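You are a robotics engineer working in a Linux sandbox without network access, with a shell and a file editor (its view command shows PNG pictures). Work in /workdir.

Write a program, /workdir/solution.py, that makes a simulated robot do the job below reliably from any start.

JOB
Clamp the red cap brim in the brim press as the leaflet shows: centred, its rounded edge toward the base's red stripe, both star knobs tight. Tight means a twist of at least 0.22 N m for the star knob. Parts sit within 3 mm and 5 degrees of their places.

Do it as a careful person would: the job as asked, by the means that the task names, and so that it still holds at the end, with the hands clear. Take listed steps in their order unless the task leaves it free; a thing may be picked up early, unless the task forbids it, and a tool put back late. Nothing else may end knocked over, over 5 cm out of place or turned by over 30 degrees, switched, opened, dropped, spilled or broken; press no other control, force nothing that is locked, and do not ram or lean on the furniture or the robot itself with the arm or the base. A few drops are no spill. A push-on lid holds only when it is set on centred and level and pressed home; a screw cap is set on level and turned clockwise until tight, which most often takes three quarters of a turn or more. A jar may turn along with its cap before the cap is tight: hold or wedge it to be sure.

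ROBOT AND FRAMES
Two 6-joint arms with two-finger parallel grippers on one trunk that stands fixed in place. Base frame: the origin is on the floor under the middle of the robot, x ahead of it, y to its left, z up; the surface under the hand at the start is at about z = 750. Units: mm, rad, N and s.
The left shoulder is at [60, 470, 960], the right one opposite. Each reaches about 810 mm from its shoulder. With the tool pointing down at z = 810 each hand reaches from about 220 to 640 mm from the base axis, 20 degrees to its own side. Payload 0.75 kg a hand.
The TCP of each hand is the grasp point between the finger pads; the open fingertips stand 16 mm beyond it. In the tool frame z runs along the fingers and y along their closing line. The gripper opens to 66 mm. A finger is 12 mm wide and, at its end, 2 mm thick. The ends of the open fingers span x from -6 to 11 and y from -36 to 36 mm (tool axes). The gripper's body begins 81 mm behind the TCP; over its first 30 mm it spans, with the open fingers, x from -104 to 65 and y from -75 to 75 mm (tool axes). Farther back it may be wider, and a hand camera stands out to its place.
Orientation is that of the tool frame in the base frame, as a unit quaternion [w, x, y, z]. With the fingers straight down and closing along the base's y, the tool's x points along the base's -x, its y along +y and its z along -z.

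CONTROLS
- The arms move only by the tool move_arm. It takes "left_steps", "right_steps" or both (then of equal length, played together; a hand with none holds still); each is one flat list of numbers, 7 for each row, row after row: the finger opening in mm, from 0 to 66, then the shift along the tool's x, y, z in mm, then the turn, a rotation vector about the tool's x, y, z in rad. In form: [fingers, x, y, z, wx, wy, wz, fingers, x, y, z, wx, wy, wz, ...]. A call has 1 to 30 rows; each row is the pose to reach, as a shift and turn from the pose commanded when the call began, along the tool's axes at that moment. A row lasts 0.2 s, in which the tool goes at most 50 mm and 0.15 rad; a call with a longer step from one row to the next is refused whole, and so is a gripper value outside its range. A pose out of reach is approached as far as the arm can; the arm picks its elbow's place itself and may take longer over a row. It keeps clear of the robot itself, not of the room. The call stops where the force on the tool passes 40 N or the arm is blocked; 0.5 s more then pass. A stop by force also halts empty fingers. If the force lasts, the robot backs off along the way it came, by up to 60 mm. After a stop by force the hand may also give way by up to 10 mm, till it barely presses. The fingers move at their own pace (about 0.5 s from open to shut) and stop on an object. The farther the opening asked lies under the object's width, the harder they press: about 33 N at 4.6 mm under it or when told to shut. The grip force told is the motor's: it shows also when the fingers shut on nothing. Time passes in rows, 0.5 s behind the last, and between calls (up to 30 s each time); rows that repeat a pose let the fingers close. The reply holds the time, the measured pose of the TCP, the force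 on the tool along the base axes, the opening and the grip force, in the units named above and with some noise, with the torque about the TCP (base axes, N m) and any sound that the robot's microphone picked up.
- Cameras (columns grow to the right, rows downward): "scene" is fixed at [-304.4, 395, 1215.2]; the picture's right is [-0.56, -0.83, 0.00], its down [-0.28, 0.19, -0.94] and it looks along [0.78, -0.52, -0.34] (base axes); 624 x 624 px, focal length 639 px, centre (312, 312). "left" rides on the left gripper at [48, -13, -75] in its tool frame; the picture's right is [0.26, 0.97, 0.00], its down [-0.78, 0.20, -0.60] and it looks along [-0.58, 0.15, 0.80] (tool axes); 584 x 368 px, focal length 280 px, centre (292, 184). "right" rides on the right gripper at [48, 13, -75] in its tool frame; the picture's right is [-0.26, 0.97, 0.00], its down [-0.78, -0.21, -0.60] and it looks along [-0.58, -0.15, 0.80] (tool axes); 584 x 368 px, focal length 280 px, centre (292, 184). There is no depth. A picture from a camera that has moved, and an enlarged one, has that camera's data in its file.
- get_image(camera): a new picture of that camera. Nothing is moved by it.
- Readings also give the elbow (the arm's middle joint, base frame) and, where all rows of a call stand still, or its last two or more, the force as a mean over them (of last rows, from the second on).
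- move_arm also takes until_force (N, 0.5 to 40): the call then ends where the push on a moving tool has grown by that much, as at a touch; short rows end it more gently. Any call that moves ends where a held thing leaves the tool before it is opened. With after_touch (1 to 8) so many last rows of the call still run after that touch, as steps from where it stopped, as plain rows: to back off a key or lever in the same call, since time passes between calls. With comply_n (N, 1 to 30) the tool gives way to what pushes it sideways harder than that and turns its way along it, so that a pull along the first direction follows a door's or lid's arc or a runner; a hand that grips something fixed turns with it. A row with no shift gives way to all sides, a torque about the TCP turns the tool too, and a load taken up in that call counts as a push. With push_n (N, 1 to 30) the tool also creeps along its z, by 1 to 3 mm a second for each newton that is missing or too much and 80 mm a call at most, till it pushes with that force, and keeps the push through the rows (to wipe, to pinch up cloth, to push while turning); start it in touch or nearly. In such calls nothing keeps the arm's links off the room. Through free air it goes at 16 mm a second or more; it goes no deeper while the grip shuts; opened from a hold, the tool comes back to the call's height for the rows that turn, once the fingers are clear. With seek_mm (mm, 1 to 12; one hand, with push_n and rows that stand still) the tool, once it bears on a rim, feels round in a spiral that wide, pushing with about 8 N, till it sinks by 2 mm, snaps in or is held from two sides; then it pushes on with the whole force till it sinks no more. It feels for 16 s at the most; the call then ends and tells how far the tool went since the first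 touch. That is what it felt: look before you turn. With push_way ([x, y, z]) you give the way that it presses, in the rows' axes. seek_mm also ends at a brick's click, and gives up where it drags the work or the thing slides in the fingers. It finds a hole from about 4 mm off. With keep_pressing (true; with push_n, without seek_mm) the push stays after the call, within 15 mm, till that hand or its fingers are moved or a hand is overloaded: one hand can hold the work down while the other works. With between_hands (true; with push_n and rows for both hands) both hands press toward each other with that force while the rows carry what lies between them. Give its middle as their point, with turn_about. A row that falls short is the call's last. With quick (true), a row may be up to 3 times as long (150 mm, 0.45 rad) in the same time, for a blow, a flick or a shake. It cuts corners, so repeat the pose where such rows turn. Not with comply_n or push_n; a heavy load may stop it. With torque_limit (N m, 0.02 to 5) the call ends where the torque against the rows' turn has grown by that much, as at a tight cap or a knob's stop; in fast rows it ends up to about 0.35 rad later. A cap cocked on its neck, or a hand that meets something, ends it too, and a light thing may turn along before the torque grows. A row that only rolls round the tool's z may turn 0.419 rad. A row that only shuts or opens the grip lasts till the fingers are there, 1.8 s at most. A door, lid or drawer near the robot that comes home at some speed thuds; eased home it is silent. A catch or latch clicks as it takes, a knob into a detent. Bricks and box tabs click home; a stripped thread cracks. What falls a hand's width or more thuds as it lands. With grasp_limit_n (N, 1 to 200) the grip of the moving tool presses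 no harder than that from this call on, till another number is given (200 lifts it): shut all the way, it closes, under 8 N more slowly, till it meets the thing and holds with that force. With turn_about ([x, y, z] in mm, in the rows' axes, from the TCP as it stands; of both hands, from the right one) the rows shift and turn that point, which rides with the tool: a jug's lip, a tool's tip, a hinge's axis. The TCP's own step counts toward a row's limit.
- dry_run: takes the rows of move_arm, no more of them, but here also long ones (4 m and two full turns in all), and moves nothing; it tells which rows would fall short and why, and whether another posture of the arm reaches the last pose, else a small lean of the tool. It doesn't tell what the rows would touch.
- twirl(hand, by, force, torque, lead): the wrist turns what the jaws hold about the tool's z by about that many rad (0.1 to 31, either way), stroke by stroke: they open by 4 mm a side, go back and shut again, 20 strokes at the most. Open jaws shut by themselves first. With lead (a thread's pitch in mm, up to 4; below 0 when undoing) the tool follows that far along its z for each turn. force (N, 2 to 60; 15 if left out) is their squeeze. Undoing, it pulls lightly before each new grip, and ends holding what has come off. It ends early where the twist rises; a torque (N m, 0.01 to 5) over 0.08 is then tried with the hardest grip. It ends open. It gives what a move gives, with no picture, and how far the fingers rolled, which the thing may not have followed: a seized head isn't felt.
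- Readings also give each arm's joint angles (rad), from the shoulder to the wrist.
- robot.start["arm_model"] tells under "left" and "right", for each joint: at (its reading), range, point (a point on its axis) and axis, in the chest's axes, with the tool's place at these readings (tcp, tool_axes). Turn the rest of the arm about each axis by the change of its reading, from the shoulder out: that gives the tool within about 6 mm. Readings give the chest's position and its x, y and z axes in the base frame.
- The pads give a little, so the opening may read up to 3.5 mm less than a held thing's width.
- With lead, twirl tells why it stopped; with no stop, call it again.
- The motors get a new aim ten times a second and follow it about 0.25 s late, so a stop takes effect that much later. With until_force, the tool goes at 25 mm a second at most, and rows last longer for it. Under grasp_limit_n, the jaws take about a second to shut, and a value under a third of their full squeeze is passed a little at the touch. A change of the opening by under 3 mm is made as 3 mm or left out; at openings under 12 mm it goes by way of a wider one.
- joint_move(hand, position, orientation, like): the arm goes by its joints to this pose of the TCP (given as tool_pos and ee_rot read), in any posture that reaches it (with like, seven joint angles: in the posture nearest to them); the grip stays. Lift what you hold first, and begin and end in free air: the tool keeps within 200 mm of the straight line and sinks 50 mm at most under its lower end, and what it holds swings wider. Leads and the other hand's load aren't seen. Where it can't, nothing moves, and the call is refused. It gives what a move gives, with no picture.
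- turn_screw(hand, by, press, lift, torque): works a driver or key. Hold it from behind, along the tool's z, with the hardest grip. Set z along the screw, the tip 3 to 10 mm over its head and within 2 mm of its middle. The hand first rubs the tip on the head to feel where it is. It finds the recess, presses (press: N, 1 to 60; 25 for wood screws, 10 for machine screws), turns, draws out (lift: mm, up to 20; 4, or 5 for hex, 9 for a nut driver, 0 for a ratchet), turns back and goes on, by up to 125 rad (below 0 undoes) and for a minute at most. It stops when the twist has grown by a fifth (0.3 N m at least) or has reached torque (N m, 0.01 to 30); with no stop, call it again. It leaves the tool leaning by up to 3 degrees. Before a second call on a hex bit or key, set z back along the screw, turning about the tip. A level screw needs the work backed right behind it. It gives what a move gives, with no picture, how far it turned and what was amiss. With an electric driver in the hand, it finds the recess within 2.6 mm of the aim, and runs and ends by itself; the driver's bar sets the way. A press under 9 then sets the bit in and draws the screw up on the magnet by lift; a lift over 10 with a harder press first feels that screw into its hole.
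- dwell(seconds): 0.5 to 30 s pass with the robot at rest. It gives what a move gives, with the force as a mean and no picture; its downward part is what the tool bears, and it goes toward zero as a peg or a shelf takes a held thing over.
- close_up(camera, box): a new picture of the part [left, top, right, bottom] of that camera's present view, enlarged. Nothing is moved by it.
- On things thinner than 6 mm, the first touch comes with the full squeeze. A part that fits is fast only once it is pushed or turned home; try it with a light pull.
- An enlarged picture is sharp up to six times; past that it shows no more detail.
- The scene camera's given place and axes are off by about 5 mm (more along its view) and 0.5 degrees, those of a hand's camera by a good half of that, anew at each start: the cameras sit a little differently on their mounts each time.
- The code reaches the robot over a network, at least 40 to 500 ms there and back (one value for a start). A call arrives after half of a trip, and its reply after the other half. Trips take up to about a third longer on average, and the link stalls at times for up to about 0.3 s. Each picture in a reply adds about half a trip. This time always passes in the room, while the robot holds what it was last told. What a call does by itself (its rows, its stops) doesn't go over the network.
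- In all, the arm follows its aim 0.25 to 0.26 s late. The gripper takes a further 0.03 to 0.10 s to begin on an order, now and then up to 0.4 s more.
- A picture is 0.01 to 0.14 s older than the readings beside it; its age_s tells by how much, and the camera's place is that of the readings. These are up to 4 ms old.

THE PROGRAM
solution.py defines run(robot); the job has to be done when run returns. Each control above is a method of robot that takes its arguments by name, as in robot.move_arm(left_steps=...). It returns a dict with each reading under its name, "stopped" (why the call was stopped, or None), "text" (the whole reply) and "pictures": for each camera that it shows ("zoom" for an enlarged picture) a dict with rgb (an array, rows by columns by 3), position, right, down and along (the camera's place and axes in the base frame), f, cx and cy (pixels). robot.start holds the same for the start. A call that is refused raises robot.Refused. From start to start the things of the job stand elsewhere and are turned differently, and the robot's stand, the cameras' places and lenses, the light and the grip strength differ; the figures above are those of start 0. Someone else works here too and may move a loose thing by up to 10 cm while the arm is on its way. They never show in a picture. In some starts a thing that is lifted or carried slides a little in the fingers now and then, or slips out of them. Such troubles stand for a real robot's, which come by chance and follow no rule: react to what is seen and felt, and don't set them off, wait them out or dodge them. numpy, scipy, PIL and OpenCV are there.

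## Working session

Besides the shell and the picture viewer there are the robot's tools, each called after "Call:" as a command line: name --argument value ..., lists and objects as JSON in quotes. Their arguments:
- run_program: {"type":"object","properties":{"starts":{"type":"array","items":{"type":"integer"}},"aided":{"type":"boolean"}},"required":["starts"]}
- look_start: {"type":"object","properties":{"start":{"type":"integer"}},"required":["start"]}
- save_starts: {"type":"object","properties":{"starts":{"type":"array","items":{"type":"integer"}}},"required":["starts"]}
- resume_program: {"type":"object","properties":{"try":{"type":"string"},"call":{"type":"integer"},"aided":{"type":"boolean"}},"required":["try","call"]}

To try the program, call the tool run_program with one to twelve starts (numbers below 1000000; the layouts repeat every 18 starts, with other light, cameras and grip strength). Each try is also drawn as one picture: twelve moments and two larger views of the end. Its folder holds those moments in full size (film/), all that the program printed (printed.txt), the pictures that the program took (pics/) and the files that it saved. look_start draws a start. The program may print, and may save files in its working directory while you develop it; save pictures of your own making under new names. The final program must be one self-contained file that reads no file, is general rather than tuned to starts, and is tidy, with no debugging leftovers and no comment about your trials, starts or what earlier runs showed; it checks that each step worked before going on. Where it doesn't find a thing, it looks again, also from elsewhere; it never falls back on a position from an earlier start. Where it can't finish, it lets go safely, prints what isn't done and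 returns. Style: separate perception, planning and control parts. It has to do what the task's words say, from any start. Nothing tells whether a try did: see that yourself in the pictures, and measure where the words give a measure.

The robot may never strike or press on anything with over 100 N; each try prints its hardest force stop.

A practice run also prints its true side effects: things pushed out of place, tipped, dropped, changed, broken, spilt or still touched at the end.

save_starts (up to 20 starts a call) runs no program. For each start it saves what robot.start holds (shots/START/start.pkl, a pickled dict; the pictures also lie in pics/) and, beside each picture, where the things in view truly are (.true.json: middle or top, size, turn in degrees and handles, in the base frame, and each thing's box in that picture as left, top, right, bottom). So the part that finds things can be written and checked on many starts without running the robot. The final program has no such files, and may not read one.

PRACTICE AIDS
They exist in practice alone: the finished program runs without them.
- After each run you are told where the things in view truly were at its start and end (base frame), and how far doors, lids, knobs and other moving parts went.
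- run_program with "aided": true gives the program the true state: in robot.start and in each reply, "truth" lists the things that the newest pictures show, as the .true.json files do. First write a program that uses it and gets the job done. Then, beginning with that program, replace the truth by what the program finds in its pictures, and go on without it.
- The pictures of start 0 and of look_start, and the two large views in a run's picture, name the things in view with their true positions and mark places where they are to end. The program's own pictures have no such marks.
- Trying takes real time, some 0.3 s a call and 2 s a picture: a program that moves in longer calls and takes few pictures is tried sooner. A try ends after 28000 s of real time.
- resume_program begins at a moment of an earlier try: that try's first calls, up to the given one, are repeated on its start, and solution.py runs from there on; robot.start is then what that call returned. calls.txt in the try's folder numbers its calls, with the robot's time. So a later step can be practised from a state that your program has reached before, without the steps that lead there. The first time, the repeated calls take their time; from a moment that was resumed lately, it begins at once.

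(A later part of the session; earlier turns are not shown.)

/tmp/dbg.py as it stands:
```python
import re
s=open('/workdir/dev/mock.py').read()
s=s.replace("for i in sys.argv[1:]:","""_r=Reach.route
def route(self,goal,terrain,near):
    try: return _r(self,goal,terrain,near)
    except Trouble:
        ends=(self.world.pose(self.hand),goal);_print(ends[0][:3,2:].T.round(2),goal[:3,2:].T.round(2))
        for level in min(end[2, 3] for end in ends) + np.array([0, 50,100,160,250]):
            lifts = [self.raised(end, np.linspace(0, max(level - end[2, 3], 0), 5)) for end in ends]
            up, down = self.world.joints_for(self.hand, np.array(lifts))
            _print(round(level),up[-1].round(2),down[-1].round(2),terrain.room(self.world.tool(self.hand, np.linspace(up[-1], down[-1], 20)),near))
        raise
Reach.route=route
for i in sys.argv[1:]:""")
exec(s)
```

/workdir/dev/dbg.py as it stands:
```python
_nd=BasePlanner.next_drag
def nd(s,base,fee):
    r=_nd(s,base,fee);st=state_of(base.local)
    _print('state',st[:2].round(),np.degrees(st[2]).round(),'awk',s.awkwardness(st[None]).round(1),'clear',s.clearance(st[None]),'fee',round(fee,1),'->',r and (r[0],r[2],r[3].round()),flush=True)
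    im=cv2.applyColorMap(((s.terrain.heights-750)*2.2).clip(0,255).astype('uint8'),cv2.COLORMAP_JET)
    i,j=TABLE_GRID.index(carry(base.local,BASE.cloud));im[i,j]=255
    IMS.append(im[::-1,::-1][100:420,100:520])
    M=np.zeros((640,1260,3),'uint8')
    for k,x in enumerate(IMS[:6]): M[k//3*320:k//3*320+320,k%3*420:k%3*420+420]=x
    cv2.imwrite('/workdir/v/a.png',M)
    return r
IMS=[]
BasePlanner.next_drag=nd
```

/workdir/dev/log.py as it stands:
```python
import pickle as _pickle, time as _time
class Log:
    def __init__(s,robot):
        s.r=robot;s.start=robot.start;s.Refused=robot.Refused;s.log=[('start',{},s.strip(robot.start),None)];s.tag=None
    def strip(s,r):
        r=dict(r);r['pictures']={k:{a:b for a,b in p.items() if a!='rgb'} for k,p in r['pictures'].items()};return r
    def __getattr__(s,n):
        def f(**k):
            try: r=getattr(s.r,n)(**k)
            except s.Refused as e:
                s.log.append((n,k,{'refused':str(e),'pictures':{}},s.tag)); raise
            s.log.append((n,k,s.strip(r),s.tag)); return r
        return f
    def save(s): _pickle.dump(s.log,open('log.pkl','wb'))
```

```bash
cd /workdir; cat src/50_planning.py; cat src/25_kinds.py
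```

```text
# ======================================================================================
# Planning: what is in the way, and how the arms get past it
# ======================================================================================

def finger_points(*openings):
    """Points along the fingers' long edges and faces."""
    levels = np.array(FINGER_TIP + FINGER_ROOT)[::-1]
    z = np.array([16, 12, 7, 1, -6, -15, -25, -36, -50, -66])
    back, front, inner, outer = (np.interp(z, levels[:, 0], column) for column in levels.T[1:])
    edges = [(back, inner), (front, inner), (back, outer), (front, outer), ((back + front) / 2, outer)]
    return np.vstack([np.c_[x, side * (y + opening / 2), z][:10 if i == 0 else 2]
                      for i, opening in enumerate(openings) for x, y in edges for side in (1, -1)])


# Centres of 12 mm balls that fill out the near side of the gripper's body and its cameras.
BODY_POINTS = np.array([(x, y, -93) for x in np.linspace(-92, 53, 8) for y in np.linspace(-63, 63, 7)]
                       + [(x, y, z) for x, z in ((-120, -125), (-120, -150), (55, -125)) for y in (-25, 0, 25)]
                       + [(0, y, z) for y in (-45, 45) for z in (-130, -170, -210)]
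                       + [(50, y, -77) for y in (-22, 0, 22)])


class Terrain:
    """The heights of all that stands on the table. Where it was not seen to be bare, it counts as cluttered."""

    CLUTTER = 90.0
    MARGINS = ((0, 12), (2, 16), (4, 22), (8, 30), (16, 36), (28, 44))   # of fingers and of BODY_POINTS

    def __init__(self, world, known, edge, without=None):
        self.heights = np.full(TABLE_GRID.shape, TABLE, np.float32)
        for thing in world.things:
            if thing is not without and thing.parent not in HANDS:
                points = carry(world.pose(thing), thing.kind.cloud)
                np.maximum.at(self.heights, TABLE_GRID.index(points), points[:, 2].astype(np.float32))
        self.heights = cv2.morphologyEx(self.heights, cv2.MORPH_CLOSE, np.ones((3, 3), np.uint8))
        x = TABLE_GRID.point(*np.indices(known.shape))[..., 0]
        cluttered = ~known & ((x < STAND_FRONT) | (x > edge + 16))
        self.heights[cluttered] = np.maximum(self.heights[cluttered], TABLE + self.CLUTTER)
        self.known, self.maps = known, {}

    def grown(self, margin):
        if margin not in self.maps:
            self.maps[margin] = cv2.dilate(self.heights, disc(margin / TABLE_GRID.cell)) + margin - 1.5
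        return self.maps[margin]

    def room(self, tools, near_points):
        """How many of the margins the gripper keeps at each pose; `near_points` ride with the tool."""
        if len(tools) > 1000:
            return np.concatenate([self.room(part, near_points) for part in np.array_split(tools, 4)])
        tools, kept = tools.astype(np.float32), True
        for points, margins in zip((near_points, BODY_POINTS), zip(*self.MARGINS)):
            points = carry(tools, points.astype(np.float32))
            cells = np.ravel_multi_index(TABLE_GRID.index(points), TABLE_GRID.shape)
            kept = kept & np.array([(points[..., 2] > self.grown(m).ravel()[cells]).all(-1) for m in margins])
        return kept.sum(0)

    @cached_property
    def free_radius(self):
        """How far each cell lies from the nearest step in height."""
        steps = cv2.morphologyEx(self.heights, cv2.MORPH_GRADIENT, np.ones((3, 3), np.uint8)) > 1.5
        flat = self.known & ~steps & (self.heights < TABLE + BOARD_TOP + 2)
        return ndimage.distance_transform_edt(flat) * TABLE_GRID.cell


class Reach:
    """What one arm can reach, and by which way."""

    def __init__(self, world, hand):
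        self.world, self.hand, self.model = world, hand, world.arms[hand]

    @property
    def shoulder(self):
        return carry(self.world.stand(self.hand), self.model.shoulder[None])[0]

    def strain(self, tools):
        """What each tool pose costs the arm: little in mid range, infinite beyond it."""
        q = self.world.joints_for(self.hand, tools)
        bends = q[..., [2, 4]]
        fine = ((q > self.model.low + 0.12) & (q < self.model.high - 0.12)).all(-1) & (bends > 0.28).all(-1)
        return np.where(fine, 16 * (np.maximum(0.62 - bends, 0) ** 2).sum(-1) + 0.08 * q[..., 5] ** 2, np.inf)

    def raised(self, tool, heights):
        """The pose raised by each height, and drawn in where the arm is too short for that."""
        tools = shift(z=heights) @ tool
        wrist = carry(tools, np.array([[0, 0, -self.model.lengths[2]]]))[..., 0, :] - self.shoulder
        longest = max(0.975 * self.model.lengths[:2].sum(), norm(wrist[0]))
        excess = np.maximum(norm(wrist[:, :2]) - np.sqrt(np.maximum(longest ** 2 - wrist[:, 2] ** 2, 0)), 0)
        return shift(*(-excess[:, None] * unit(wrist[:, :2])).T) @ tools

    def backed(self, tool, distance, terrain, near_points):
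        """The pose drawn back along the fingers, or raised where there is no room or reach for that."""
        way = tool @ shift(z=-np.linspace(0, distance, 12))
        room = terrain.room(way, near_points)
        if np.isfinite(self.strain(way[-1])) and room[-1] >= 3 and room.min() >= np.clip(room[0], 2, 4):
            return way[-1]
        return self.raised(tool, np.array([0, distance]))[1]

    def line(self, start, end):
        """Joint readings that take the tool straight from one pose to another."""
        twist = offset(start, end)
        shares = np.linspace(0, 1, 2 + int(norm(twist[:3]) / 12))[1:, None]
        return self.checked(self.world.joints_for(self.hand, start @ nudge(shares * twist)))

    def checked(self, path):
        if not ((path > self.model.low + 0.03) & (path < self.model.high - 0.03)).all():
            raise Trouble(f"the way leads out of the {self.hand} arm's reach")
        return path

    def route(self, goal, terrain, near_points):
        """Joint readings up, across and down to a tool pose, as low as leaves good room."""
        ends, options = (self.world.pose(self.hand), goal), []
        for level in min(end[2, 3] for end in ends) + np.array([0, 25, 50, 75, 100, 130, 160, 200, 250]):
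            lifts = [self.raised(end, np.linspace(0, max(level - end[2, 3], 0), 5)) for end in ends]
            up, down = self.world.joints_for(self.hand, np.array(lifts))
            path = np.vstack([up[1:], down[::-1]])
            if ((path > self.model.low + 0.03) & (path < self.model.high - 0.03)).all():
                across = self.world.tool(self.hand, np.linspace(up[-1], down[-1], 60))
                options.append((terrain.room(across, near_points).min(), -level, path))
        room, _, path = max(options, key=lambda option: option[:2], default=(0, 0, None))
        if room < 3:
            raise Trouble(f"the {self.hand} arm finds no clear way")
        return path

    def viewpoints(self, view, points, need, count, terrain=None):
        """Tool poses whose pictures, masked like `view`, cover the points according to need."""
        x, y, z, yaw, lean = (a.ravel() for a in np.meshgrid(
            np.arange(240, 530, 70), self.shoulder[1] - np.sign(self.shoulder[1]) * np.arange(0, 560, 60),
            [TABLE + 260] + [TABLE + 170] * (terrain is not None), np.arange(12) * WHOLE / 12, [-0.5, -0.25, 0, 0.3]))
        tools = shift(x, y, z) @ tool_down(yaw, lean)
        tools = tools[self.strain(tools) < 0.7]
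        if terrain:
            tools = tools[terrain.room(tools, finger_points(WIDE_OPEN)) == len(terrain.MARGINS)]
        shown = np.vstack([view.shows(carry(part, points), 250 if terrain else 400).astype(np.float32)
                           for part in np.array_split(inv(tools @ self.world.mount(self.hand)), 20)])
        chosen = []
        for _ in range(count):
            best = np.argmax(shown @ need)
            chosen.append(tools[best])
            need = need * (1 - 0.5 * shown[best])
            shown[norm(tools[:, :3, 3] - tools[best, :3, 3]) < 80] *= 0.7
            shown[best] = 0
        return chosen


# ======================================================================================
# Planning: grasps, and places to change them
# ======================================================================================

@dataclass(eq=False)
class Seat:
    """A place for a thing: its pose in `parent`, and heights above that pose."""
    kind: Kind
    local: np.ndarray
    entry: float = 0.0      # where it may first touch on the way down
    drop: float = 1.0       # where it is let go
    parent: Thing = None
    thing: Thing = None     # what sits there
    done: bool = False

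    @property
    def on_stud(self):
        return self.parent is not None and self.kind not in (LOWER, BRIM)

    def probes(self):
        """The seat, then places on a spiral round it at which to feel for its mouth."""
        count = np.arange({BRIM: 3, WASHER: 8}.get(self.kind, 18) if self.parent else 3)
        radius = 0.85 * np.sqrt(count) * (len(count) > 3)
        along, across = (1.4, 0.7) if self.kind.grip.spins == 2 else (1, 1)
        steps = shift(along * radius * np.cos(2.4 * count), across * radius * np.sin(2.4 * count))
        return [replace(self, local=self.local @ step) for step in steps @ turn_z(0.003 * radius * np.sin(1.7 * count))]


class Errand:
    """The cheapest way to get a thing to its seat, putting it down for a new grasp where need be."""

    ROOM_COSTS = np.array([np.inf, 5, 2, 0.7, 0, 0, 0])
    RISE, LIFTS = 25.0, (0, 2, 4, 7)
    TIP = 1.15              # rad by which a mould is rolled to pass its balance

    def __init__(self, world, reaches, terrain, thing, seat):
        self.world, self.reaches, self.terrain, self.thing, self.seat = world, reaches, terrain, thing, seat
        self.kind, self.grip = thing.kind, thing.kind.grip
        self.fingers = finger_points(self.grip.opening, self.grip.width + 6)

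    def costs(self, poses, holds, rise, most_slant=0.16):
        """For each hand, pose, twin and hold, the cost of having the tool there and `rise` above."""
        local = (self.kind.twins[:, None] @ holds).reshape(-1, 4, 4)
        down, slant = -poses[:, 2, :3] @ local[:, :3, 2].T, np.abs(poses[:, 2, :3] @ local[:, :3, 1].T)
        i, j = np.nonzero((down > 0.55) & (slant < np.maximum(slant.min(1, keepdims=True) + 0.05, most_slant)))
        tools = poses[i] @ local[j]
        cost = np.array([np.maximum(reach.strain(tools), reach.strain(shift(z=rise) @ tools))
                         for reach in self.reaches.values()]) + 3 * np.arccos(np.minimum(down[i, j], 1)) ** 2
        reached = np.isfinite(cost).any(0)
        cost[:, reached] += self.ROOM_COSTS[self.terrain.room(tools[reached], self.fingers)]
        out = np.full((len(HANDS),) + down.shape, np.inf)
        out[:, i, j] = cost + 6 * slant[i, j]
        return out.reshape(len(HANDS), len(poses), -1, len(holds))

    def seat_costs(self, seat, holds):
        """As `costs`, at a seat. A knob goes on its stud only when held along the tool's axis."""
        T = shift(z=seat.drop + 1) @ self.world.pose(seat.parent) @ seat.local
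        cost = self.costs(T[None], holds, max(seat.entry - seat.drop, 0) + self.RISE)[:, 0]
        if self.kind is KNOB and seat.parent:
            star = carry(inv(holds), np.array([[0, 0, self.grip.station]]))[:, 0]
            cost[..., (holds[:, 2, 2] > -np.cos(0.1)) | (np.abs(star[:, 0]) > 2.5)] = np.inf
        return cost

    @cached_property
    def stopovers(self):
        """Resting poses on free, flat places. Beyond the boards, clear things could stand unseen."""
        grid, free = TABLE_GRID, self.terrain.free_radius.copy()
        cells = grid.point(*np.indices(grid.shape))
        free[np.min([norm(cells - reach.shoulder[:2]) for reach in self.reaches.values()], 0) > 600] = 0
        sides = [self.world.all(board)[0].local[1, 3] for board in (BRIM_BOARD, CLAMP_BOARD)]
        free[(cells[..., 1] < min(sides) - 70) | (cells[..., 1] > max(sides) + 70)] = 0
        poses = []
        while len(poses) < 400 and free.max() > 32:
            best = np.unravel_index(np.argmax(np.minimum(free, 60) - np.abs(cells[..., 1] - self.midway) / 10
                                              - 100 * (free <= 32)), grid.shape)
            free[norm(cells - cells[best]) < 45] = 0
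            for roll, period in self.kind.rests[:{KNOB: 3, SLEEVE: 2}.get(self.kind, 1)]:
                yaws = np.arange(0, period - 0.01, WHOLE / 12) if roll or self.grip.spins < 3 else np.zeros(1)
                poses += list(self.kind.resting(roll, yaws, *cells[best], self.terrain.heights[best]))
        poses = np.reshape(poses, (-1, 4, 4))
        return poses[self.terrain.free_radius[grid.index(carry(poses, self.kind.surface[0]))].min(1) > 10]

    @property
    def midway(self):
        return self.world.pose(self.seat.parent)[1, 3]

    @cached_property
    def tables(self):
        """The cost of each hand and hold at each stopover, and the cost of going on from each."""
        holds, fees = self.grip.holds
        at = self.costs(shift(z=1) @ self.stopovers, holds, self.RISE).min(2)
        togo = self.seat_costs(self.seat, holds).min(1)
        bother = self.grip.bother + 2 * (self.kind is WASHER) * (self.stopovers[:, 2, 3] < TABLE + 4)   # grey on grey
        for _ in range(2):
            onward = (at + (togo + fees)[:, None]).min((0, 2)) + bother
            togo = np.minimum(togo, (at + onward[:, None]).min(1, initial=np.inf))
        return togo, onward

    def grasp(self, shunned=()):
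        """The hand, and the tool's pose in the thing's axes, with which to take it up; None if it is hemmed in."""
        holds, fees = self.grip.holds
        T = self.world.pose(self.thing)
        level = turn_z(np.arctan2(-T[2, 0], T[2, 1]) * (self.grip.spins > 2 and abs(T[2, 2]) < 0.95))
        points = carry(T, self.kind.surface[0])
        sunk = np.clip(self.terrain.heights[TABLE_GRID.index(points)].min() - points[:, 2].min(), 0, 5)
        here = self.costs((shift(z=sunk) @ T @ level)[None], holds, self.RISE, 0.5)[:, 0] + fees
        if np.isinf(here.min()):
            return None
        local = level @ self.kind.twins[:, None] @ holds
        for tool in shunned:
            here += 3 * (norm(offset(tool, T @ local.reshape(-1, 4, 4)) / np.repeat([25, 0.4], 3)) < 1
                         ).reshape(local.shape[:2])
        total = here + self.seat_costs(self.seat, holds).min(1)[:, None]
        if total.min() > here.min() + self.grip.bother + 1:
            total = here + self.tables[0][:, None]
        if np.isinf(total.min()):
            raise Trouble(f"no hand can bring the {self.kind.name} to its place")
        hand, twin, hold = np.unravel_index(total.argmin(), total.shape)
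        return HANDS[hand], local[twin, hold]

    def effort(self, tools, fingers):
        """For each hand, the cost of having the tool at these poses."""
        room = self.terrain.room(tools.reshape(-1, 4, 4), fingers).reshape(tools.shape[:-2])
        return np.array([np.maximum(reach.strain(tools), reach.strain(shift(z=self.RISE) @ tools))
< truncated lines 270-315 >
...t, twin = np.unravel_index(cost.argmin(), cost.shape)
                options.append((cost.min(), Seat(self.kind, self.stopovers[best], drop=1 + lift), twin))
        _, seat, twin = min(options, key=lambda option: option[0])
        return replace(seat, local=seat.local @ self.kind.twins[twin]) if seat else self.dump(hand)

    def dump(self, hand):
        """For a thing that lies badly in the fingers: a place close over a stopover, where it can fall flat."""
        yaw, lean = (a.ravel() for a in np.meshgrid(np.arange(12) * WHOLE / 12, np.linspace(-0.5, 0.5, 5)))
        turns, held = tool_down(yaw, lean), self.thing.local
        points = np.vstack([self.fingers, carry(held, self.kind.surface[0][::4])])
        x, y, _ = self.kind.middle_at(turns @ held).T
        places = np.unique(self.kind.middle_at(self.stopovers)[:, :2].round(), axis=0)
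        tools = (shift(*places.T, self.terrain.heights[TABLE_GRID.index(places)])[:, None]
                 @ shift(-x, -y, 3 - carry(turns, points)[..., 2].min(1)) @ turns)
        cost = self.effort(tools, points)[hand] + 3 * lean ** 2 - 6 * np.abs((turns @ held)[:, 2, 2])
        if np.isinf(cost.min(initial=np.inf)):
            raise Trouble(f"the {self.kind.name} cannot be set down as it is held")
        return Seat(self.kind, tools.reshape(-1, 4, 4)[cost.argmin()] @ held)


# ======================================================================================
# Planning: a place for the base
# ======================================================================================

class BasePlanner:
    """The base is too heavy to lift, but slides when drawn by a stud. States are (x, y, yaw)."""

    UPRIGHT_REACH, DRAG_REACH = 560.0, 640.0   # from the shoulder, with the tool upright and leant
    GYRATION, STEP = 111.0, 12.0
    HEIGHT, OPENING, LEAD = 42.0, 36.0, 25.0   # of the grip on the stud; how far the command runs ahead
    RIM = np.array([(x, y, 0) for x in np.linspace(-135, 135, 9) for y in (-42, 0, 42) if y or abs(x) == 135])

    def __init__(self, world, reaches, terrain, seats):
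        self.world, self.reaches, self.terrain, self.seats = world, reaches, terrain, seats
        self.shoulders = np.array([reach.shoulder[:2] for reach in reaches.values()])
        self.gap = ndimage.distance_transform_edt(terrain.known & (terrain.heights < TABLE + 2)) * TABLE_GRID.cell

    @staticmethod
    def lever(states, x):
        return np.asarray(x)[..., None] * np.stack([np.cos(states[:, 2]), np.sin(states[:, 2])], -1)

    @classmethod
    def drawn(cls, states, stud, step):
        """The states after a stud was drawn by a short step."""
        lever = cls.lever(states, stud)
        turn = (lever[:, 0] * step[:, 1] - lever[:, 1] * step[:, 0]) / (STUD_X ** 2 + cls.GYRATION ** 2)
        states = states + np.c_[lever + step, turn]
        return states - np.c_[cls.lever(states, stud), 0 * turn]

    def clearance(self, states):
        return self.gap[TABLE_GRID.index(carry(shift(*states.T[:2]) @ turn_z(states[:, 2]), self.RIM))].min(1)

    def awkwardness(self, states):
        """How far the tools would have to lean at the seats, and how many things would change hands."""
        total = np.maximum(25 - self.clearance(states), 0) / 15
        backs = inv(shift(*states.T[:2]) @ turn_z(states[:, 2]))
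        for thing in (thing for thing in self.world.things if thing.kind in (SLEEVE, KNOB) and not thing.parent):
            local = carry(backs, thing.kind.middle_at(thing.local)[None])[:, 0, :2]
            total += np.maximum(75 - norm(np.maximum(np.abs(local) - (130, 30), 0)), 0) / 15
        for seat in self.seats:
            ways = states[:, :2] + self.lever(states, seat.local[0, 3]) - self.shoulders[:, None]
            along = np.abs((ways * self.lever(states, 1)).sum(-1)) if seat.kind.grip.spins < 3 else norm(ways)
            with np.errstate(invalid="ignore"):
                beyond = along - np.sqrt(self.UPRIGHT_REACH ** 2 - norm(ways) ** 2 + along ** 2 + 1e-6)
            beyond = np.nan_to_num(beyond, nan=500)
            cost = (np.maximum(beyond + 25, 0) / 25) ** 2 if seat.kind is KNOB else (np.maximum(beyond, 0) / 90) ** 2
            cost += np.maximum(beyond - (10 if seat.kind is KNOB else 110), 0)
            places = [self.world.pose(thing)[:2, 3] for thing in self.world.all(seat.kind)]
            own = norm(self.shoulders - np.mean(places, 0)).argmin()
            change = seat.kind.grip.bother if seat.kind.small else 30   # there is seldom room to put a large thing
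            total += np.minimum(cost[own], cost[1 - own] + change)
        return total

    def drags(self, start, fee):
        """First drags (stud's x, shift) of the best plans of up to three drags, each costing `fee`; None is to stay."""
        states, spent, firsts = start[None], np.zeros(1), np.zeros((1, 3))
        tightest = min(self.clearance(states)[0] - 2, 8)
        plans = [(self.awkwardness(states), firsts)]
        for depth in range(3):
            index, stud, way = (a.ravel() for a in np.meshgrid(
                np.arange(len(states)), (-STUD_X, STUD_X), np.arange(24) * WHOLE / 24))
            states, spent, firsts, found = states[index], spent[index] + fee, firsts[index], []
            step = self.STEP * np.c_[np.cos(way), np.sin(way)]
            hands = np.ones((len(states), len(HANDS)), bool)
            for count in range(1, 22):
                hands &= norm((states[:, :2] + self.lever(states, stud))[:, None] - self.shoulders) < self.DRAG_REACH
                states = self.drawn(states, stud, step)
                gap = self.clearance(states)
                spent = spent + self.STEP / 200 + (np.maximum(22 - gap, 0) / 25) ** 2
                firsts = firsts if depth else np.c_[stud, count * step]
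                fine = (gap >= tightest) & hands.any(1)
                states, spent, firsts, stud, step, hands = (a[fine] for a in (states, spent, firsts, stud, step, hands))
                found += [(states, spent, firsts)] * (count > 2)
            states, spent, firsts = (np.concatenate(parts) for parts in zip(*found))
            order = np.argsort(spent)
            order = order[np.unique(np.round(states[order] / (8, 8, 0.06)), axis=0, return_index=True)[1]]
            states, spent, firsts = states[order], spent[order], firsts[order]
            plans.append((spent + self.awkwardness(states), firsts))
            order = np.unique(np.r_[np.argsort(plans[-1][0])[:100], np.arange(0, len(spent), len(spent) // 250 + 1)])
            states, spent, firsts = states[order], spent[order], firsts[order]
        totals, firsts = (np.concatenate(parts) for parts in zip(*plans))
        order = np.argsort(totals)
        order = order[np.sort(np.unique(firsts[order], axis=0, return_index=True)[1])]
        return [(first[0], first[1:]) if first[0] else None for first in firsts[order[:40]]]

    def hold(self, base, stud, step):
        """The hand, and the tool's pose in the base's axes, that pushes the stud with a pad; or None."""
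        yaw, lean = (a.ravel() for a in np.meshgrid(np.arange(36) * WHOLE / 36, np.arange(-0.6, 0.61, 0.1)))
        local = shift(stud, 0, self.HEIGHT) @ tool_down(yaw, lean) @ shift(-2, 0, -4)
        tools = self.world.pose(base) @ local
        askew = np.arccos(np.minimum(np.abs(tools[:, :2, 1] @ unit(step)), 1))
        cost = np.where(askew < 0.8, 3 * askew ** 2 + 3 * lean ** 2, np.inf)
        for share in (0, 0.5, 1):
            cost += Errand.ROOM_COSTS[self.terrain.room(shift(*share * step) @ tools, finger_points(self.OPENING))]
        moves = (shift(), shift(z=75), shift(*(step + self.LEAD * unit(step))), shift(*step, 75))
        cost = cost + [np.max([reach.strain(move @ tools) for move in moves], 0) for reach in self.reaches.values()]
        hand, best = np.unravel_index(cost.argmin(), cost.shape)
        return (HANDS[hand], local[best]) if np.isfinite(cost.min()) else None

    def next_drag(self, base, fee):
        """The hand, hold, stud and shift of the best drag that can be done; None if it had best stay."""
        for drag in self.drags(state_of(self.world.pose(base)), fee):
            if drag is None:
                break
            if hold := self.hold(base, *drag):
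                return *hold, *drag
        return None


def state_of(T):
    return np.r_[T[:2, 3], heading(T[:3, 0])]

WHOLE, HALF, QUARTER = 2 * np.pi, np.pi, np.pi / 2
WIDE_OPEN = 66.0


@dataclass(eq=False)
class Grip:
    """How a kind of thing is held: across its y, at a station on its z, the tool tilted about its y."""
    width: float
    opening: float                       # of the fingers on their way to it
    force: float
    station: float
    depths: dict                         # how far beyond the TCP the station may lie: what that costs
    most_tilt: int                       # degrees
    spins: int                           # the turns about its z that make no difference
    reversible: bool = False             # upside down makes no difference either
    weight: float = 0.0
    bother: float = 3.0                  # what it costs to put it down and take it up again

    @cached_property
    def holds(self):
        """The tool's poses in the thing's axes, and the cost of each."""
        tilts = np.radians(np.arange(-self.most_tilt, self.most_tilt + 1, 7.5))
        yaw, tilt, depth = (a.ravel() for a in np.meshgrid((0, HALF)[:1 + self.spins % 2], tilts, list(self.depths)))
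        poses = shift(z=self.station) @ tool_down(yaw, tilt) @ shift(-3.0 * (depth > 8), 0, -depth)
        return poses, np.array([self.depths[value] for value in depth])


def everywhere(points):
    return np.ones(len(points), bool)


@dataclass(eq=False)
class Kind:
    """What is known of a kind of thing before it is seen."""
    name: str
    mesh: Mesh
    coats: tuple                         # (materials, the points of the surface that show them)
    rests: tuple = ((0.0, WHOLE),)       # (roll about x, the turn after which it looks the same)
    lifts: tuple = (0.0,)                # heights above a board at which holders offer it
    round: bool = False                  # turns freely about its own z
    plain: object = everywhere           # tells where the mesh's edges show plainly in pictures
    leans: bool = False                  # may lie aslant over the edge of a board
    holders: tuple = ()                  # (half x, half y, top, x, y) of the posts that stand on it
    sure_score: float = 0.66             # with which a candidate is believed at once
    grip: Grip = None

    @cached_property
    def colours(self):
        return tuple(name for colours, _ in self.coats for name in colours)

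    @property
    def small(self):
        return self.mesh.radius < 50

    @cached_property
    def surface(self):
        return self.mesh.scatter(400)

    @cached_property
    def cloud(self):
        """Points about 2 mm apart on the thing and its holders."""
        meshes = [self.mesh] + [Mesh(block(a, b, 0, top, x, y)) for a, b, top, x, y in self.holders]
        return np.vstack([mesh.scatter(int(mesh.areas.sum() / 3))[0] for mesh in meshes])

    @cached_property
    def twins(self):
        """The motions after which the thing is as good as before."""
        spins = turn_z(np.arange(self.grip.spins) * WHOLE / self.grip.spins)
        flip = shift(z=2 * self.mesh.middle[2]) @ turn_x(HALF)
        return np.vstack([spins, flip @ spins]) if self.grip.reversible else spins

    def middle_at(self, T):
        return carry(T, self.mesh.middle[None])[..., 0, :]

    def resting(self, roll, yaw, x, y, floor):
        """The pose with the middle over (x, y) and the lowest point at the height `floor`."""
        rolled = turn_x(roll) @ shift(*-self.mesh.middle)
        return shift(x, y, floor - carry(rolled, self.mesh.vertices)[:, 2].min()) @ turn_z(yaw) @ rolled


def all_over(*colours):
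    return ((colours, everywhere),)


def plain_on_base(points):
    """The stripe outshines the plate's edge beside it, and the rails' tops outshine their feet."""
    x, y, z = points.T
    return (y > -41) & ((np.abs(x) > 90) | (np.abs(y) > 30) | (z > PLATE_TOP + 4))


BASE = Kind("press base", base_mesh(),
            ((("steel", "black"), lambda p: (p[:, 1] > -30) & (p[:, 2] < PLATE_TOP + 0.05)),
             (("stripe",), lambda p: (np.abs(p[:, 1] + 36) < 3) & (p[:, 2] > PLATE_TOP + 0.05))),
            plain=plain_on_base, sure_score=0.5)
BRIM_BOARD = Kind("brim board", Mesh(block(130, 85, 0, BOARD_TOP)), all_over("board", "mould", "brim"),
                  ((0, HALF),), holders=((18, 45, 50, 55, 0),))
CLAMP_BOARD = Kind("clamp board", Mesh(block(145, 85, 0, BOARD_TOP)), all_over("board", "mould"), ((0, HALF),),
                   holders=tuple((3, 3, 23, x, y) for x in (-20, 70) for y in (5, 60)))
LEAFLET = Kind("leaflet", Mesh(stack((0, -210, 210, -96, -94), (265, -210, 210, 37, 39))), all_over("white"))
LOWER = Kind("lower mould", lower_mould_mesh(), all_over("mould"), ((0, HALF), (QUARTER, WHOLE), (HALF, HALF)),
             leans=True, grip=Grip(46, WIDE_OPEN, 200, 34, {0: 0}, 45, 2, weight=1.6, bother=5))
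UPPER = Kind("upper mould", upper_mould_mesh(), all_over("mould"), ((0, HALF), (QUARTER, WHOLE), (HALF, HALF)),
             plain=lambda p: (np.abs(p[:, 0]) > 77) | (np.abs(p[:, 2] - BAR_BOTTOM) > 0.6),
             leans=True, grip=Grip(40, 60, 200, 36, {9: 0}, 37.5, 2, weight=1.2, bother=9))
BRIM = Kind("brim", brim_mesh(), all_over("brim"), ((0, WHOLE), (HALF, WHOLE)), lifts=(0, 11), leans=True,
            grip=Grip(58, WIDE_OPEN, 5, 36.5, {9: 0}, 45, 1, bother=7))
SLEEVE = Kind("sleeve", Mesh(hollow=[tube(10, 4.4, SLEEVE_LENGTH, 0.5, 1)]), all_over("white", "zinc"),
              ((0, 0), (QUARTER, HALF)), round=True, grip=Grip(20, 40, 200, 44, {5: 0, 11: 0.5}, 135, 24, True))
WASHER = Kind("washer", Mesh(hollow=[tube(12, 4.35, WASHER_THICKNESS, 0.5, 0.5)]), all_over("white", "zinc"),
              ((0, 0), (0.55, WHOLE)), lifts=(0, 10), round=True, leans=True, sure_score=0.6,
              grip=Grip(24, 42, 200, 1.5, {12: 0, 15: 2}, 45, 24, True, bother=7))
KNOB = Kind("star knob", knob_mesh(),
            ((("black", "steel"), lambda p: p[:, 2] > 9.6), (("brass",), lambda p: p[:, 2] < 9.4)),
            ((0, WHOLE / 6), (1.0, WHOLE), (QUARTER, WHOLE), (HALF, WHOLE / 6)),
            grip=Grip(35, 56, 200, 18, {6: 0, 11: 0.7, 15: 2}, 180, 24, bother=2))
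RIGID = (BASE, LOWER, UPPER)             # the long parts, which move as one once they are put together
FINGERS = {side: Kind("finger", finger_mesh(side, FINGER_TIP), all_over("black"), plain=lambda p: p[:, 2] > -28)
           for side in (1, -1)}
FINGER_HULLS = {side: finger_mesh(side, FINGER_TIP + FINGER_ROOT, 0.7) for side in (1, -1)}
STAND = Mesh(block(300, 650, STAND_TOP - 40, STAND_TOP, x=STAND_FRONT - 310))
GRIPPER_BODY = Mesh(stack((-81, -104, 65, -75, 75), (-200, -60, 40, -75, 75)))
```

```bash
cd /workdir; sed -n 266,318p src/50_planning.py; ls dev; sed -n 1,80p dev/mock.py
```

```text
    def effort(self, tools, fingers):
        """For each hand, the cost of having the tool at these poses."""
        room = self.terrain.room(tools.reshape(-1, 4, 4), fingers).reshape(tools.shape[:-2])
        return np.array([np.maximum(reach.strain(tools), reach.strain(shift(z=self.RISE) @ tools))
                         for reach in self.reaches.values()]) + self.ROOM_COSTS[room]

    def rollover(self):
        """For a mould that has fallen over: a hand, a hold, the opening, and the pose from which it tips back."""
        T = self.world.pose(self.thing)
        roll = np.copysign(HALF if T[2, 2] < -0.7 else QUARTER, T[2, 1])
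        section = carry(turn_x(roll), self.kind.cloud[np.abs(self.kind.cloud[:, 0]) < 6])
        (_, left, _), (_, right, top) = section.min(0), section.max(0)
        yaw, tilt = (a.ravel() for a in np.meshgrid((0, HALF), np.linspace(-0.5, 0.5, 5)))
        holds = turn_x(-roll) @ shift(0, (left + right) / 2, top) @ tool_down(yaw, tilt) @ shift(-3, 0, -6)
        opening = min(right - left + 36, WIDE_OPEN)
        tipped = self.kind.twins @ self.kind.resting(roll - np.copysign(self.TIP, roll), 0, 0, 0, np.c_[[1, 7, 18]])
        poses = self.stopovers[:, None, None] @ tipped
        cost = self.effort(poses[..., None, :, :] @ holds, finger_points(opening))
        cost += np.minimum(self.tables[1], 100)[:, None, None, None] + tipped[..., 2, 3, None]
        cost = cost.reshape(len(HANDS), -1, len(holds)) + self.effort(T @ holds, finger_points(opening))[:, None]
        if np.isinf(cost.min(initial=np.inf)):
            raise Trouble(f"no hand can turn the {self.kind.name} upright")
        hand, place, hold = np.unravel_index((cost + 3 * tilt ** 2).argmin(), cost.shape)
        return HANDS[hand], holds[hold], opening, poses.reshape(-1, 4, 4)[place]

    def pinch(self):
        """For a thing that is hemmed in: a hand, a hold that leans sideways to clear the obstacle, and the way out."""
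        T, rolls = self.world.pose(self.thing), np.array([-0.45, -0.35, -0.25, 0.25, 0.35, 0.45])
        yaw, roll, tilt = (a.ravel() for a in np.meshgrid(np.arange(2) * HALF, rolls, np.linspace(-0.5, 0.5, 7)))
        local = shift(z=self.grip.station) @ turn_x(roll) @ tool_down(yaw, tilt) @ shift(-3, 0, -6)
        cost = self.effort(T @ local, self.fingers) + 10 * roll ** 2 + 3 * tilt ** 2
        hand, best = np.unravel_index(cost.argmin(), cost.shape)
        if np.isinf(cost.min()):
            raise Trouble(f"no hand can take hold of the {self.kind.name}")
        return HANDS[hand], local[best], -np.sign(roll[best]) * self.RISE * unit(T[:2, 1])

    def destination(self, aside=False):
        """The seat or a stopover, so turned and with such a drop that the thing can be let go there as it is held."""
        hand, holds = HANDS.index(self.thing.parent), inv(self.thing.local)[None]
        options = [(np.inf, None, 0)]
        for lift in self.LIFTS:
            if not aside and self.seat.drop + lift <= self.seat.entry - 2:
                seat = replace(self.seat, drop=self.seat.drop + lift)
                cost = self.seat_costs(seat, holds)[hand, :, 0] + lift
                options.append((cost.min(), seat, cost.argmin()))
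        if min(option[0] for option in options) > self.grip.bother + 1 and len(self.stopovers):
            for lift in self.LIFTS:
                cost = self.costs(shift(z=1 + lift) @ self.stopovers, holds, self.RISE)[hand, :, :, 0]
                cost += np.minimum(self.tables[1], 100)[:, None] + lift
                best, twin = np.unravel_index(cost.argmin(), cost.shape)
                options.append((cost.min(), Seat(self.kind, self.stopovers[best], drop=1 + lift), twin))
        _, seat, twin = min(options, key=lambda option: option[0])
        return replace(seat, local=seat.local @ self.kind.twins[twin]) if seat else self.dump(hand)
G.json
__pycache__
all.sh
all2.sh
an1.py
b1.py
b10.py
b11.py
b2.py
b2a.txt
b2b.txt
b3.py
b4.py
b5.py
b6.py
b7.py
b8.py
b9.py
ba.py
bias.py
bias2.py
br.py
br2.py
cal_0.pkl
cal_1.pkl
cal_10.pkl
cal_11.pkl
cal_12.pkl
cal_13.pkl
cal_14.pkl
cal_15.pkl
cal_16.pkl
cal_17.pkl
cal_2.pkl
cal_3.pkl
cal_4.pkl
cal_5.pkl
cal_6.pkl
cal_7.pkl
cal_8.pkl
cal_9.pkl
cams.pkl
chk.py
cks
colours.pkl
dbg.py
div.py
dv.py
e1.py
e2.py
ed.py
edge.py
eng.py
f1.py
f2.py
f3.py
f4.py
f5.py
fnd.py
init.pkl
kin.py
km.py
known_0.npy
known_1.npy
known_10.npy
known_11.npy
known_12.npy
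known_13.npy
known_14.npy
known_15.npy
known_16.npy
known_17.npy
known_2.npy
known_3.npy
known_4.npy
known_5.npy
known_6.npy
known_7.npy
known_8.npy
known_9.npy
log.py
m1.py
m2.py
m3.py
m4.py
m5.py
m6.py
mem.txt
mk2.py
mkck.py
mock.py
mon.sh
o0.txt
o1.txt
o2.txt
ob.py
old.py
probes.py
raw.py
rep.py
resume.txt
rp.py
shapes.py
sheet.py
slips.py
sol.py
st_0.pkl
st_1.pkl
st_10.pkl
st_11.pkl
st_12.pkl
st_13.pkl
st_14.pkl
st_15.pkl
st_16.pkl
st_17.pkl
st_2.pkl
st_3.pkl
st_4.pkl
st_5.pkl
st_6.pkl
st_7.pkl
st_8.pkl
st_9.pkl
state.pkl
t1.py
t2.py
t3.py
t4.py
t5.py
t6.py
t7.py
t_crop.py
t_hold.py
t_leaf.py
t_m.py
t_mem.py
t_roll.py
t_s2.py
t_surv.py
t_w.py
tru.py
u1.py
u10.py
u11.py
u2.py
u3.py
u4.py
u5.py
u6.py
u7.py
u8.py
u9.py
unused.py
w1.py
w2.py
w3.py
w4.py
wa.py
x_fine.py
x_ins.py
x_job.py
x_ramp.py
x_stop.py
x_survey.py
"""whole job on an ideal arm, perception stubbed: python mock.py layouts.."""
import sys,os,pickle,time,glob,numpy as np,cv2
sys.path.insert(0,'/workdir');import build
os.makedirs('/tmp/mock%d'%os.getpid(),exist_ok=True);os.chdir('/tmp/mock%d'%os.getpid())
__name__='run_path'
exec(compile(build.text()+open('/workdir/dev/log.py').read()+open('/workdir/dev/x_job.py').read(),'sol','exec'))
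class Mock:
    class Refused(Exception): pass
    def __init__(s,start):
        s.start=start;s.K={h:Kinematics(start,h) for h in HANDS};s.aim={h:s.K[h].read(start) for h in HANDS};s.q=dict(s.aim);s.op={h:66 for h in HANDS};s.t=0;s.strokes=0
    def reply(s,**k):
        r=dict(clock=s.t,stopped=None,text='',pictures={},**k)
        for h in HANDS: r.update({h+'_joint angles':s.K[h].as_read(s.q[h]),h+'_tool_pos':s.K[h].tool(s.q[h])[:3,3],h+'_opening':s.op[h],h+'_ft_force':[0,0,0],h+'_wrist_torque':[0,0,.6]})
        return r
    def joint_move(s,hand,position,orientation,like):
        s.aim[hand]=s.q[hand]=s.K[hand].solve(pose(Rotation.from_quat(np.roll(orientation,-1)).as_matrix(),position));return s.reply()
    def move_arm(s,**k):
        for h in HANDS:
            if h+'_steps' in k:
                R=np.reshape(k[h+'_steps'],(-1,7));T=nudge(R[:,1:]);d=offset(np.concatenate([np.eye(4)[None],T[:-1]]),T)
                assert np.isfinite(R).all()
                if len(R)>30 or norm(d[:,:3]).max()>50 or (norm(d[:,3:])>np.where(norm(d[:,:5])<1e-3,.419,.15)).any(): raise s.Refused('step %.0f %.2f'%(norm(d[:,:3]).max(),norm(d[:,3:]).max()))
                Q=s.K[h].solve(s.K[h].tool(s.aim[h])@T);Q=np.vstack([s.aim[h],Q]);s.aim[h]=Q[-1];s.strokes+='torque_limit' in k;arm=s.job.worker.arms[h];s.t+=.2*len(R)+.7
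                if _goal[0] is not None: s.q[h]=_goal[0]
                else: s.q[h]=s.q[h]+(Q[-1]-Q[0])*np.eye(6)[5]
                if R[-1,0]>0: s.op[h]=R[-1,0]
                elif not arm.held and s.op[h]>9:
                    t=min([t for t in s.job.world.things if t.kind.grip],key=lambda t:norm(t.kind.middle_at(s.job.world.pose(t))-arm.tool[:3,3]))
                    s.op[h]=t.kind.grip.width-1.5 if norm(t.kind.middle_at(s.job.world.pose(t))-arm.tool[:3,3])<32 else 6
        return dict(s.reply(),stopped='tight' if 'torque_limit' in k and s.strokes%4==0 and not arm.held else None)
    def twirl(s,**k): return dict(s.reply(),stopped='tight',text='twist rose')
    def dwell(s,**k): return s.reply()
_goal=[None]
def _w(n):
    f=getattr(Arm,n)
    def g(s,path,*a,**k):
        _goal[0]=path[-1]
        try: f(s,path,*a,**k)
        finally: _goal[0]=None
    setattr(Arm,n,g)
_w('follow');_w('float_through');_w('carry_on')
_pt=Arm.pull_to
def _pull(s,q,*a,**k):
    _goal[0]=q
    try: _pt(s,q,*a,**k)
    finally: _goal[0]=None
Arm.pull_to=_pull
BasePlanner.LEAD=25.
_haul=Worker.haul
def _h(s,hand,step):
    s.slide(hand,shift(*step)@s.arms[hand].tool)
Worker.haul=_h
def _tighten(s,seat):
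    s.stand_on_stud(seat.thing,seat,0);c=min(s.knob_hold(h,seat.thing)[0] for h in HANDS);msg.append('T%.1f'%c);return True
Worker.tighten=_tighten
Worker.refind=lambda s,*a:None
_st=Worker.start_thread
Worker.start_thread=lambda s,*a:_st(s,*a) or True
def print(*a,**k):
    if str(a[0]).startswith('Trouble') and '!'+a[0][9:50] not in msg: msg.append('!'+a[0][9:50])
SURVEYS=[f'009_start{i}' for i in range(18,27)]+[f'010_start{i}' for i in range(27,36)]
_pics=[0]
def _count(s,c): _pics[0]+=1
Eyes.look=_count;Eyes.digest=lambda s,v,*a,**k:{t:Fit(np.eye(4),points=50,match=1.) for t in s.world.things};Eyes.measure=lambda s,v,t,*a:Fit(np.eye(4),match=1.)
if os.environ.get('DBG'): exec(open('/workdir/dev/dbg.py').read())
for i in sys.argv[1:]:
    run=glob.glob('/workdir/runs/'+(i if '_' in i else SURVEYS[int(i)]))[0]
    start=pickle.load(open(run+'/log.pkl','rb'))[0][2]
    for c,p in start['pictures'].items(): p['rgb']=np.zeros((368,584,3),'uint8')
    M=Mock(start);robot=_R[0]=Log(M);job=M.job=Job(robot);W=job.world;t0=time.time();_pics[0]=0
    if '_' in i:
        old=_U(open(sorted(glob.glob(run+'/ck_*place_base*'),key=lambda f:int(f.split('ck_')[1].split('_')[0]))[0],'rb')).load()
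        W.errors,things,job.eyes.edge,job.eyes.known=old.world.errors,[(t.kind.name,t.local) for t in old.world.things],old.eyes.edge,old.eyes.known
        i+=' L%d'%(int(i.split('start')[1])%18)
    else:
        W.errors,things,job.eyes.edge=pickle.load(open(f'/workdir/dev/cal_{i}.pkl','rb'))
        job.eyes.known=np.unpackbits(np.load(f'/workdir/dev/known_{i}.npy'))[:np.prod(TABLE_GRID.shape)].reshape(TABLE_GRID.shape)>0
    for n,T in things: W.add(_KINDS[n],T,np.eye(6)*1e-4)
    if len(things)<13: _print(i,'incomplete');continue
    job.worker.begin();Job.survey=lambda s:None
```

```bash
cd /workdir; sed -n 80,120p dev/mock.py; cat dev/all.sh; cat dev/x_job.py | head -150
```

```text
    job.worker.begin();Job.survey=lambda s:None
    for seat in job.seats: seat.parent=job.base;seat.thing=W.all(seat.kind)[job.seats_for(seat.kind).index(seat)]
    msg=[];f0=Worker.let_go;d0=Worker.drag
    def lg(s,t,seat):
        msg.append(t.kind.name.split()[-1 if t.kind is KNOB else 0][:3]+t.parent[0].upper()+'%d'%np.degrees(np.arccos(-s.arms[t.parent].tool[2,2]))+('' if seat.parent else '*'));W.put(t,t.parent,inv(s.arms[t.parent].tool)@shift(z=7*(t.kind is KNOB and bool(seat.parent)))@W.pose(seat.parent)@seat.local,np.eye(6));f0(s,t,seat)
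    def dg(s,b,h,*a): d0(s,b,h,*a);st=state_of(W.pose(b));msg.append('D'+h[0]+('(%.0f,%.0f,%.0f)'%(st[0],st[1],np.degrees(st[2])) if os.environ.get('DBG') else ''))
    Worker.let_go,Worker.drag=lg,dg
    try: job.work();job.leave()
    except Exception as e: msg.append('!! '+(repr(e)+' '+' '.join(f.name for f in _tb.extract_tb(e.__traceback__)[2:]) if isinstance(e,Trouble) else _tb.format_exc()[-300:].replace("\n"," ")))
    Worker.let_go,Worker.drag=f0,d0
    _print(i,*msg,'| %d calls %d pics %.0fs cpu %.0fs'%(len(robot.log),_pics[0],M.t,time.time()-t0),flush=True)
_U(open(glob.glob('ck_*')[0],'rb')).load()
os.system('cp trace.txt /tmp/trace.txt; rm -r /tmp/mock%d'%os.getpid())
#!/bin/bash
export OMP_NUM_THREADS=1; cd /workdir/dev; (python $1 0 1 2 3 4 5 6 7 8 > o1.txt 2>&1 &  python $1 9 10 11 12 13 14 15 16 17 > o2.txt 2>&1; wait); cat o1.txt o2.txt | grep -v "twist rose" | cut -c1-${2:-330} | head -40
import os as _os, traceback as _tb, sys as _sys
_KINDS={k.name:k for k in (BASE,BRIM_BOARD,CLAMP_BOARD,LEAFLET,LOWER,UPPER,BRIM,SLEEVE,WASHER,KNOB)}
_trace=open('trace.txt','w');_R=[None];_T0=_time.time()
def tr(*a): print('[%d %.0fs]'%(len(_R[0].log)-1+_R[0].base,_R[0].clock()),*a,file=_trace,flush=True)
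def _clock(s): return next((e[2]['clock'] for e in s.log[::-1] if 'clock' in e[2]),0)
Log.clock=_clock;Log.base=0
_print=print
def print(*a,**k):
    if 'file' in k: return _print(*a,**k)
    tr('PRINT',*a)
    if not str(a[0]).startswith('  '): _print(str(len(_R[0].log)-1+_R[0].base),*[str(x)[:150] for x in a])
class _P(_pickle.Pickler):
    def persistent_id(s,o):
        if isinstance(o,Kind): return o.name if o.name in _KINDS else 'finger'
        if isinstance(o,Log): return 'robot'
        if isinstance(o,type) and globals().get(o.__name__) is o and o.__module__==Job.__module__: return 'cls:'+o.__name__
        if isinstance(o,View) and not getattr(o,'blank',False): return 'view'
class _U(_pickle.Unpickler):
    def persistent_load(s,i): return _R[0] if i=='robot' else globals()[i[4:]] if i[:4]=='cls:' else _KINDS.get(i)
def _ck(job,name):
    for v in job.worker.blanks.values(): v.blank=True;v.maps={}
    _P(open('ck_%d_%s.pkl'%(len(_R[0].log)-1+_R[0].base,name),'wb')).dump(job)
def _overlay(eyes,v):
    im=np.clip(v.rgb*1.3,0,255).astype('uint8')
    for t in eyes.world.things:
        T=eyes.world.pose(t,v.joints)
        if not v.may_show(t.kind.mesh,inv(eyes.world.camera(v))@T) or t.kind is LEAFLET: continue
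        o=Outline(t.kind,T,eyes.sight(v,t),500);ok=v.is_free(o.pixels)
        for (x,y),r in zip(o.pixels[ok]+.5,o.rim[ok]): im[int(y),int(x)]=(0,255,0) if r else (0,255,255)
    return im
_dig,_mea,_look=Eyes.digest,Eyes.measure,Eyes.look;_fits=[]
def _measure(s,v,t,*a,**k):
    f=_mea(s,v,t,*a,**k)
    if f.points>=20: _fits.append('%s%d'%(t.kind.name.split()[0][:4] if t.kind not in(BRIM_BOARD,CLAMP_BOARD) else 'B',100*f.match))
    return f
def _lk(s,c):
    v=_look(s,c);v.n=len(_R[0].log)-1+_R[0].base;return v
def _digest(s,v,*a,**k):
    _fits.clear();out=_dig(s,v,*a,**k);tr('see',v.camera,v.n,*_fits)
    im=_overlay(s,v);cv2.putText(im,str(v.n),(4,16),0,.55,(255,255,0));cv2.imwrite('obs_%d.jpg'%v.n,im[...,::-1],[1,93]);return out
Eyes.digest,Eyes.measure,Eyes.look=_digest,_measure,_lk
_cand=Eyes.candidates
def _candidates(s,k,v,a,n,*b,**kw):
    C=_cand(s,k,v,a,n,*b,**kw);tr('cand',k.name,*['%d@%s'%(100*c[0],k.middle_at(c[1]).round().astype(int).tolist()) for c in C[:n+1]]);return C
Eyes.candidates=_candidates
_fol=Arm.follow
def _follow(s,path,*a,**k):
    _fol(s,path,*a,**k);g=s.world.tool(s.hand,path[-1]);t=s.tool
    tr('  at',s.hand,t[:3,3].round(1),'miss',(t-g)[:3,3].round(1),'tilt %.0f'%np.degrees(np.arccos(-t[2,2])),'F',s.reading('ft_force'),'op',s.reading('opening'))
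Arm.follow=_follow
def _wrap(cls,n):
    f=getattr(cls,n)
    def g(s,*a,**k):
        tr(n.upper(),*[x.kind.name if isinstance(x,(Thing,Seat)) else x if isinstance(x,(str,float,int)) else np.round(x).tolist() if np.size(x)<4 else '' for x in a if not isinstance(x,Kind)])
        if cls is Job and n in('fill','place_base','finish'): _ck(s,n+(a[0].kind.name.split()[0] if a else ''))
        return f(s,*a,**k)
    setattr(cls,n,g)
for _c,_n in((Job,'fill place_base check_brim inspect'),(Worker,'take set_down let_go drag tighten refind centre draw_clear roll_over'),(Arm,'')):
    for _m in _n.split():
        if hasattr(_c,_m): _wrap(_c,_m)
np.set_printoptions(suppress=True,linewidth=200)
def run(robot):
    robot=_R[0]=Log(robot)
    try:
        if 'scene' not in robot.start['pictures'] or robot.start.get('clock',0)>1:
            f=min(open('/workdir/dev/resume.txt').read().split(),key=lambda f:abs(_U(open(f,'rb')).load().worker.link.reply['clock']-robot.start['clock']));robot.base=int(f.split('ck_')[1].split('_')[0]);job=_U(open(f,'rb')).load();job.worker.link.reply=dict(job.worker.link.reply,**{k:v for k,v in robot.start.items() if k!='pictures'})
            Job.survey=lambda s:None;job.worker.link.arms=job.worker.arms
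            job.world.follow({h:a.read(robot.start) for h,a in job.world.arms.items()})
            for a in job.worker.arms.values():
                if not a.in_step: a.aim=a.q
            if 'place_base' not in f: Job.place_base=lambda s:None
        else: job=Job(robot)
        try: job.work()
        except Trouble as e: print('Giving up:',e)
        job.leave();print('undone',[s.kind.name for s in job.seats if not s.done])
    except Exception:
        t=_tb.format_exc();tr(t);_print(t[-130:])
    finally:
        tr('END real %.0f'%(_time.time()-_T0));robot.save()
_miss=Job.miss
def _m(s,t,seat):
    m=s.offset(t,seat);tr('PRINT','   miss',t.kind.name,m[:3].round(1),np.degrees(m[3:]).round(1));return _miss(s,t,seat)
Job.miss=_m
_stroke,_dt=Worker.stroke,Worker.draw_tight
def _st(s,h,seat,*a,**k):
    arm=s.arms[h];q=arm.q[5];out=_stroke(s,h,seat,*a,**k)
    tr('PRINT','   stroke',out,round(arm.q[5]-q,2),round(arm.twist,2),arm.tool[:3,3].round(1),arm.reading('ft_force'),arm.reading('opening'));return out
def _d(s,h,idle):
    arm=s.arms[h];q=arm.q[5];out=_dt(s,h,idle);tr('PRINT','   twist',out,round(arm.twist,2),round(idle,2),round(arm.q[5]-q,2));return out
Worker.stroke,Worker.draw_tight=_st,_d
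_co=Arm.carry_on
def _carry(s,path,*a):
    _co(s,path,*a);g=s.world.tool(s.hand,path[-1]);t=s.tool
    tr('  push',s.hand,t[:3,3].round(1),'miss',(t-g)[:3,3].round(1),'tilt %.0f'%np.degrees(np.arccos(-t[2,2])),'F',s.reading('ft_force'))
Arm.carry_on=_carry
_lu=Worker.line_up
def _line(s,t,seat):
    _lu(s,t,seat);tr('  lined',s.way_off(seat,t).round(1),'held',t.local[:3,3].round(1),t.local[:3,2].round(2))
Worker.line_up=_line
```

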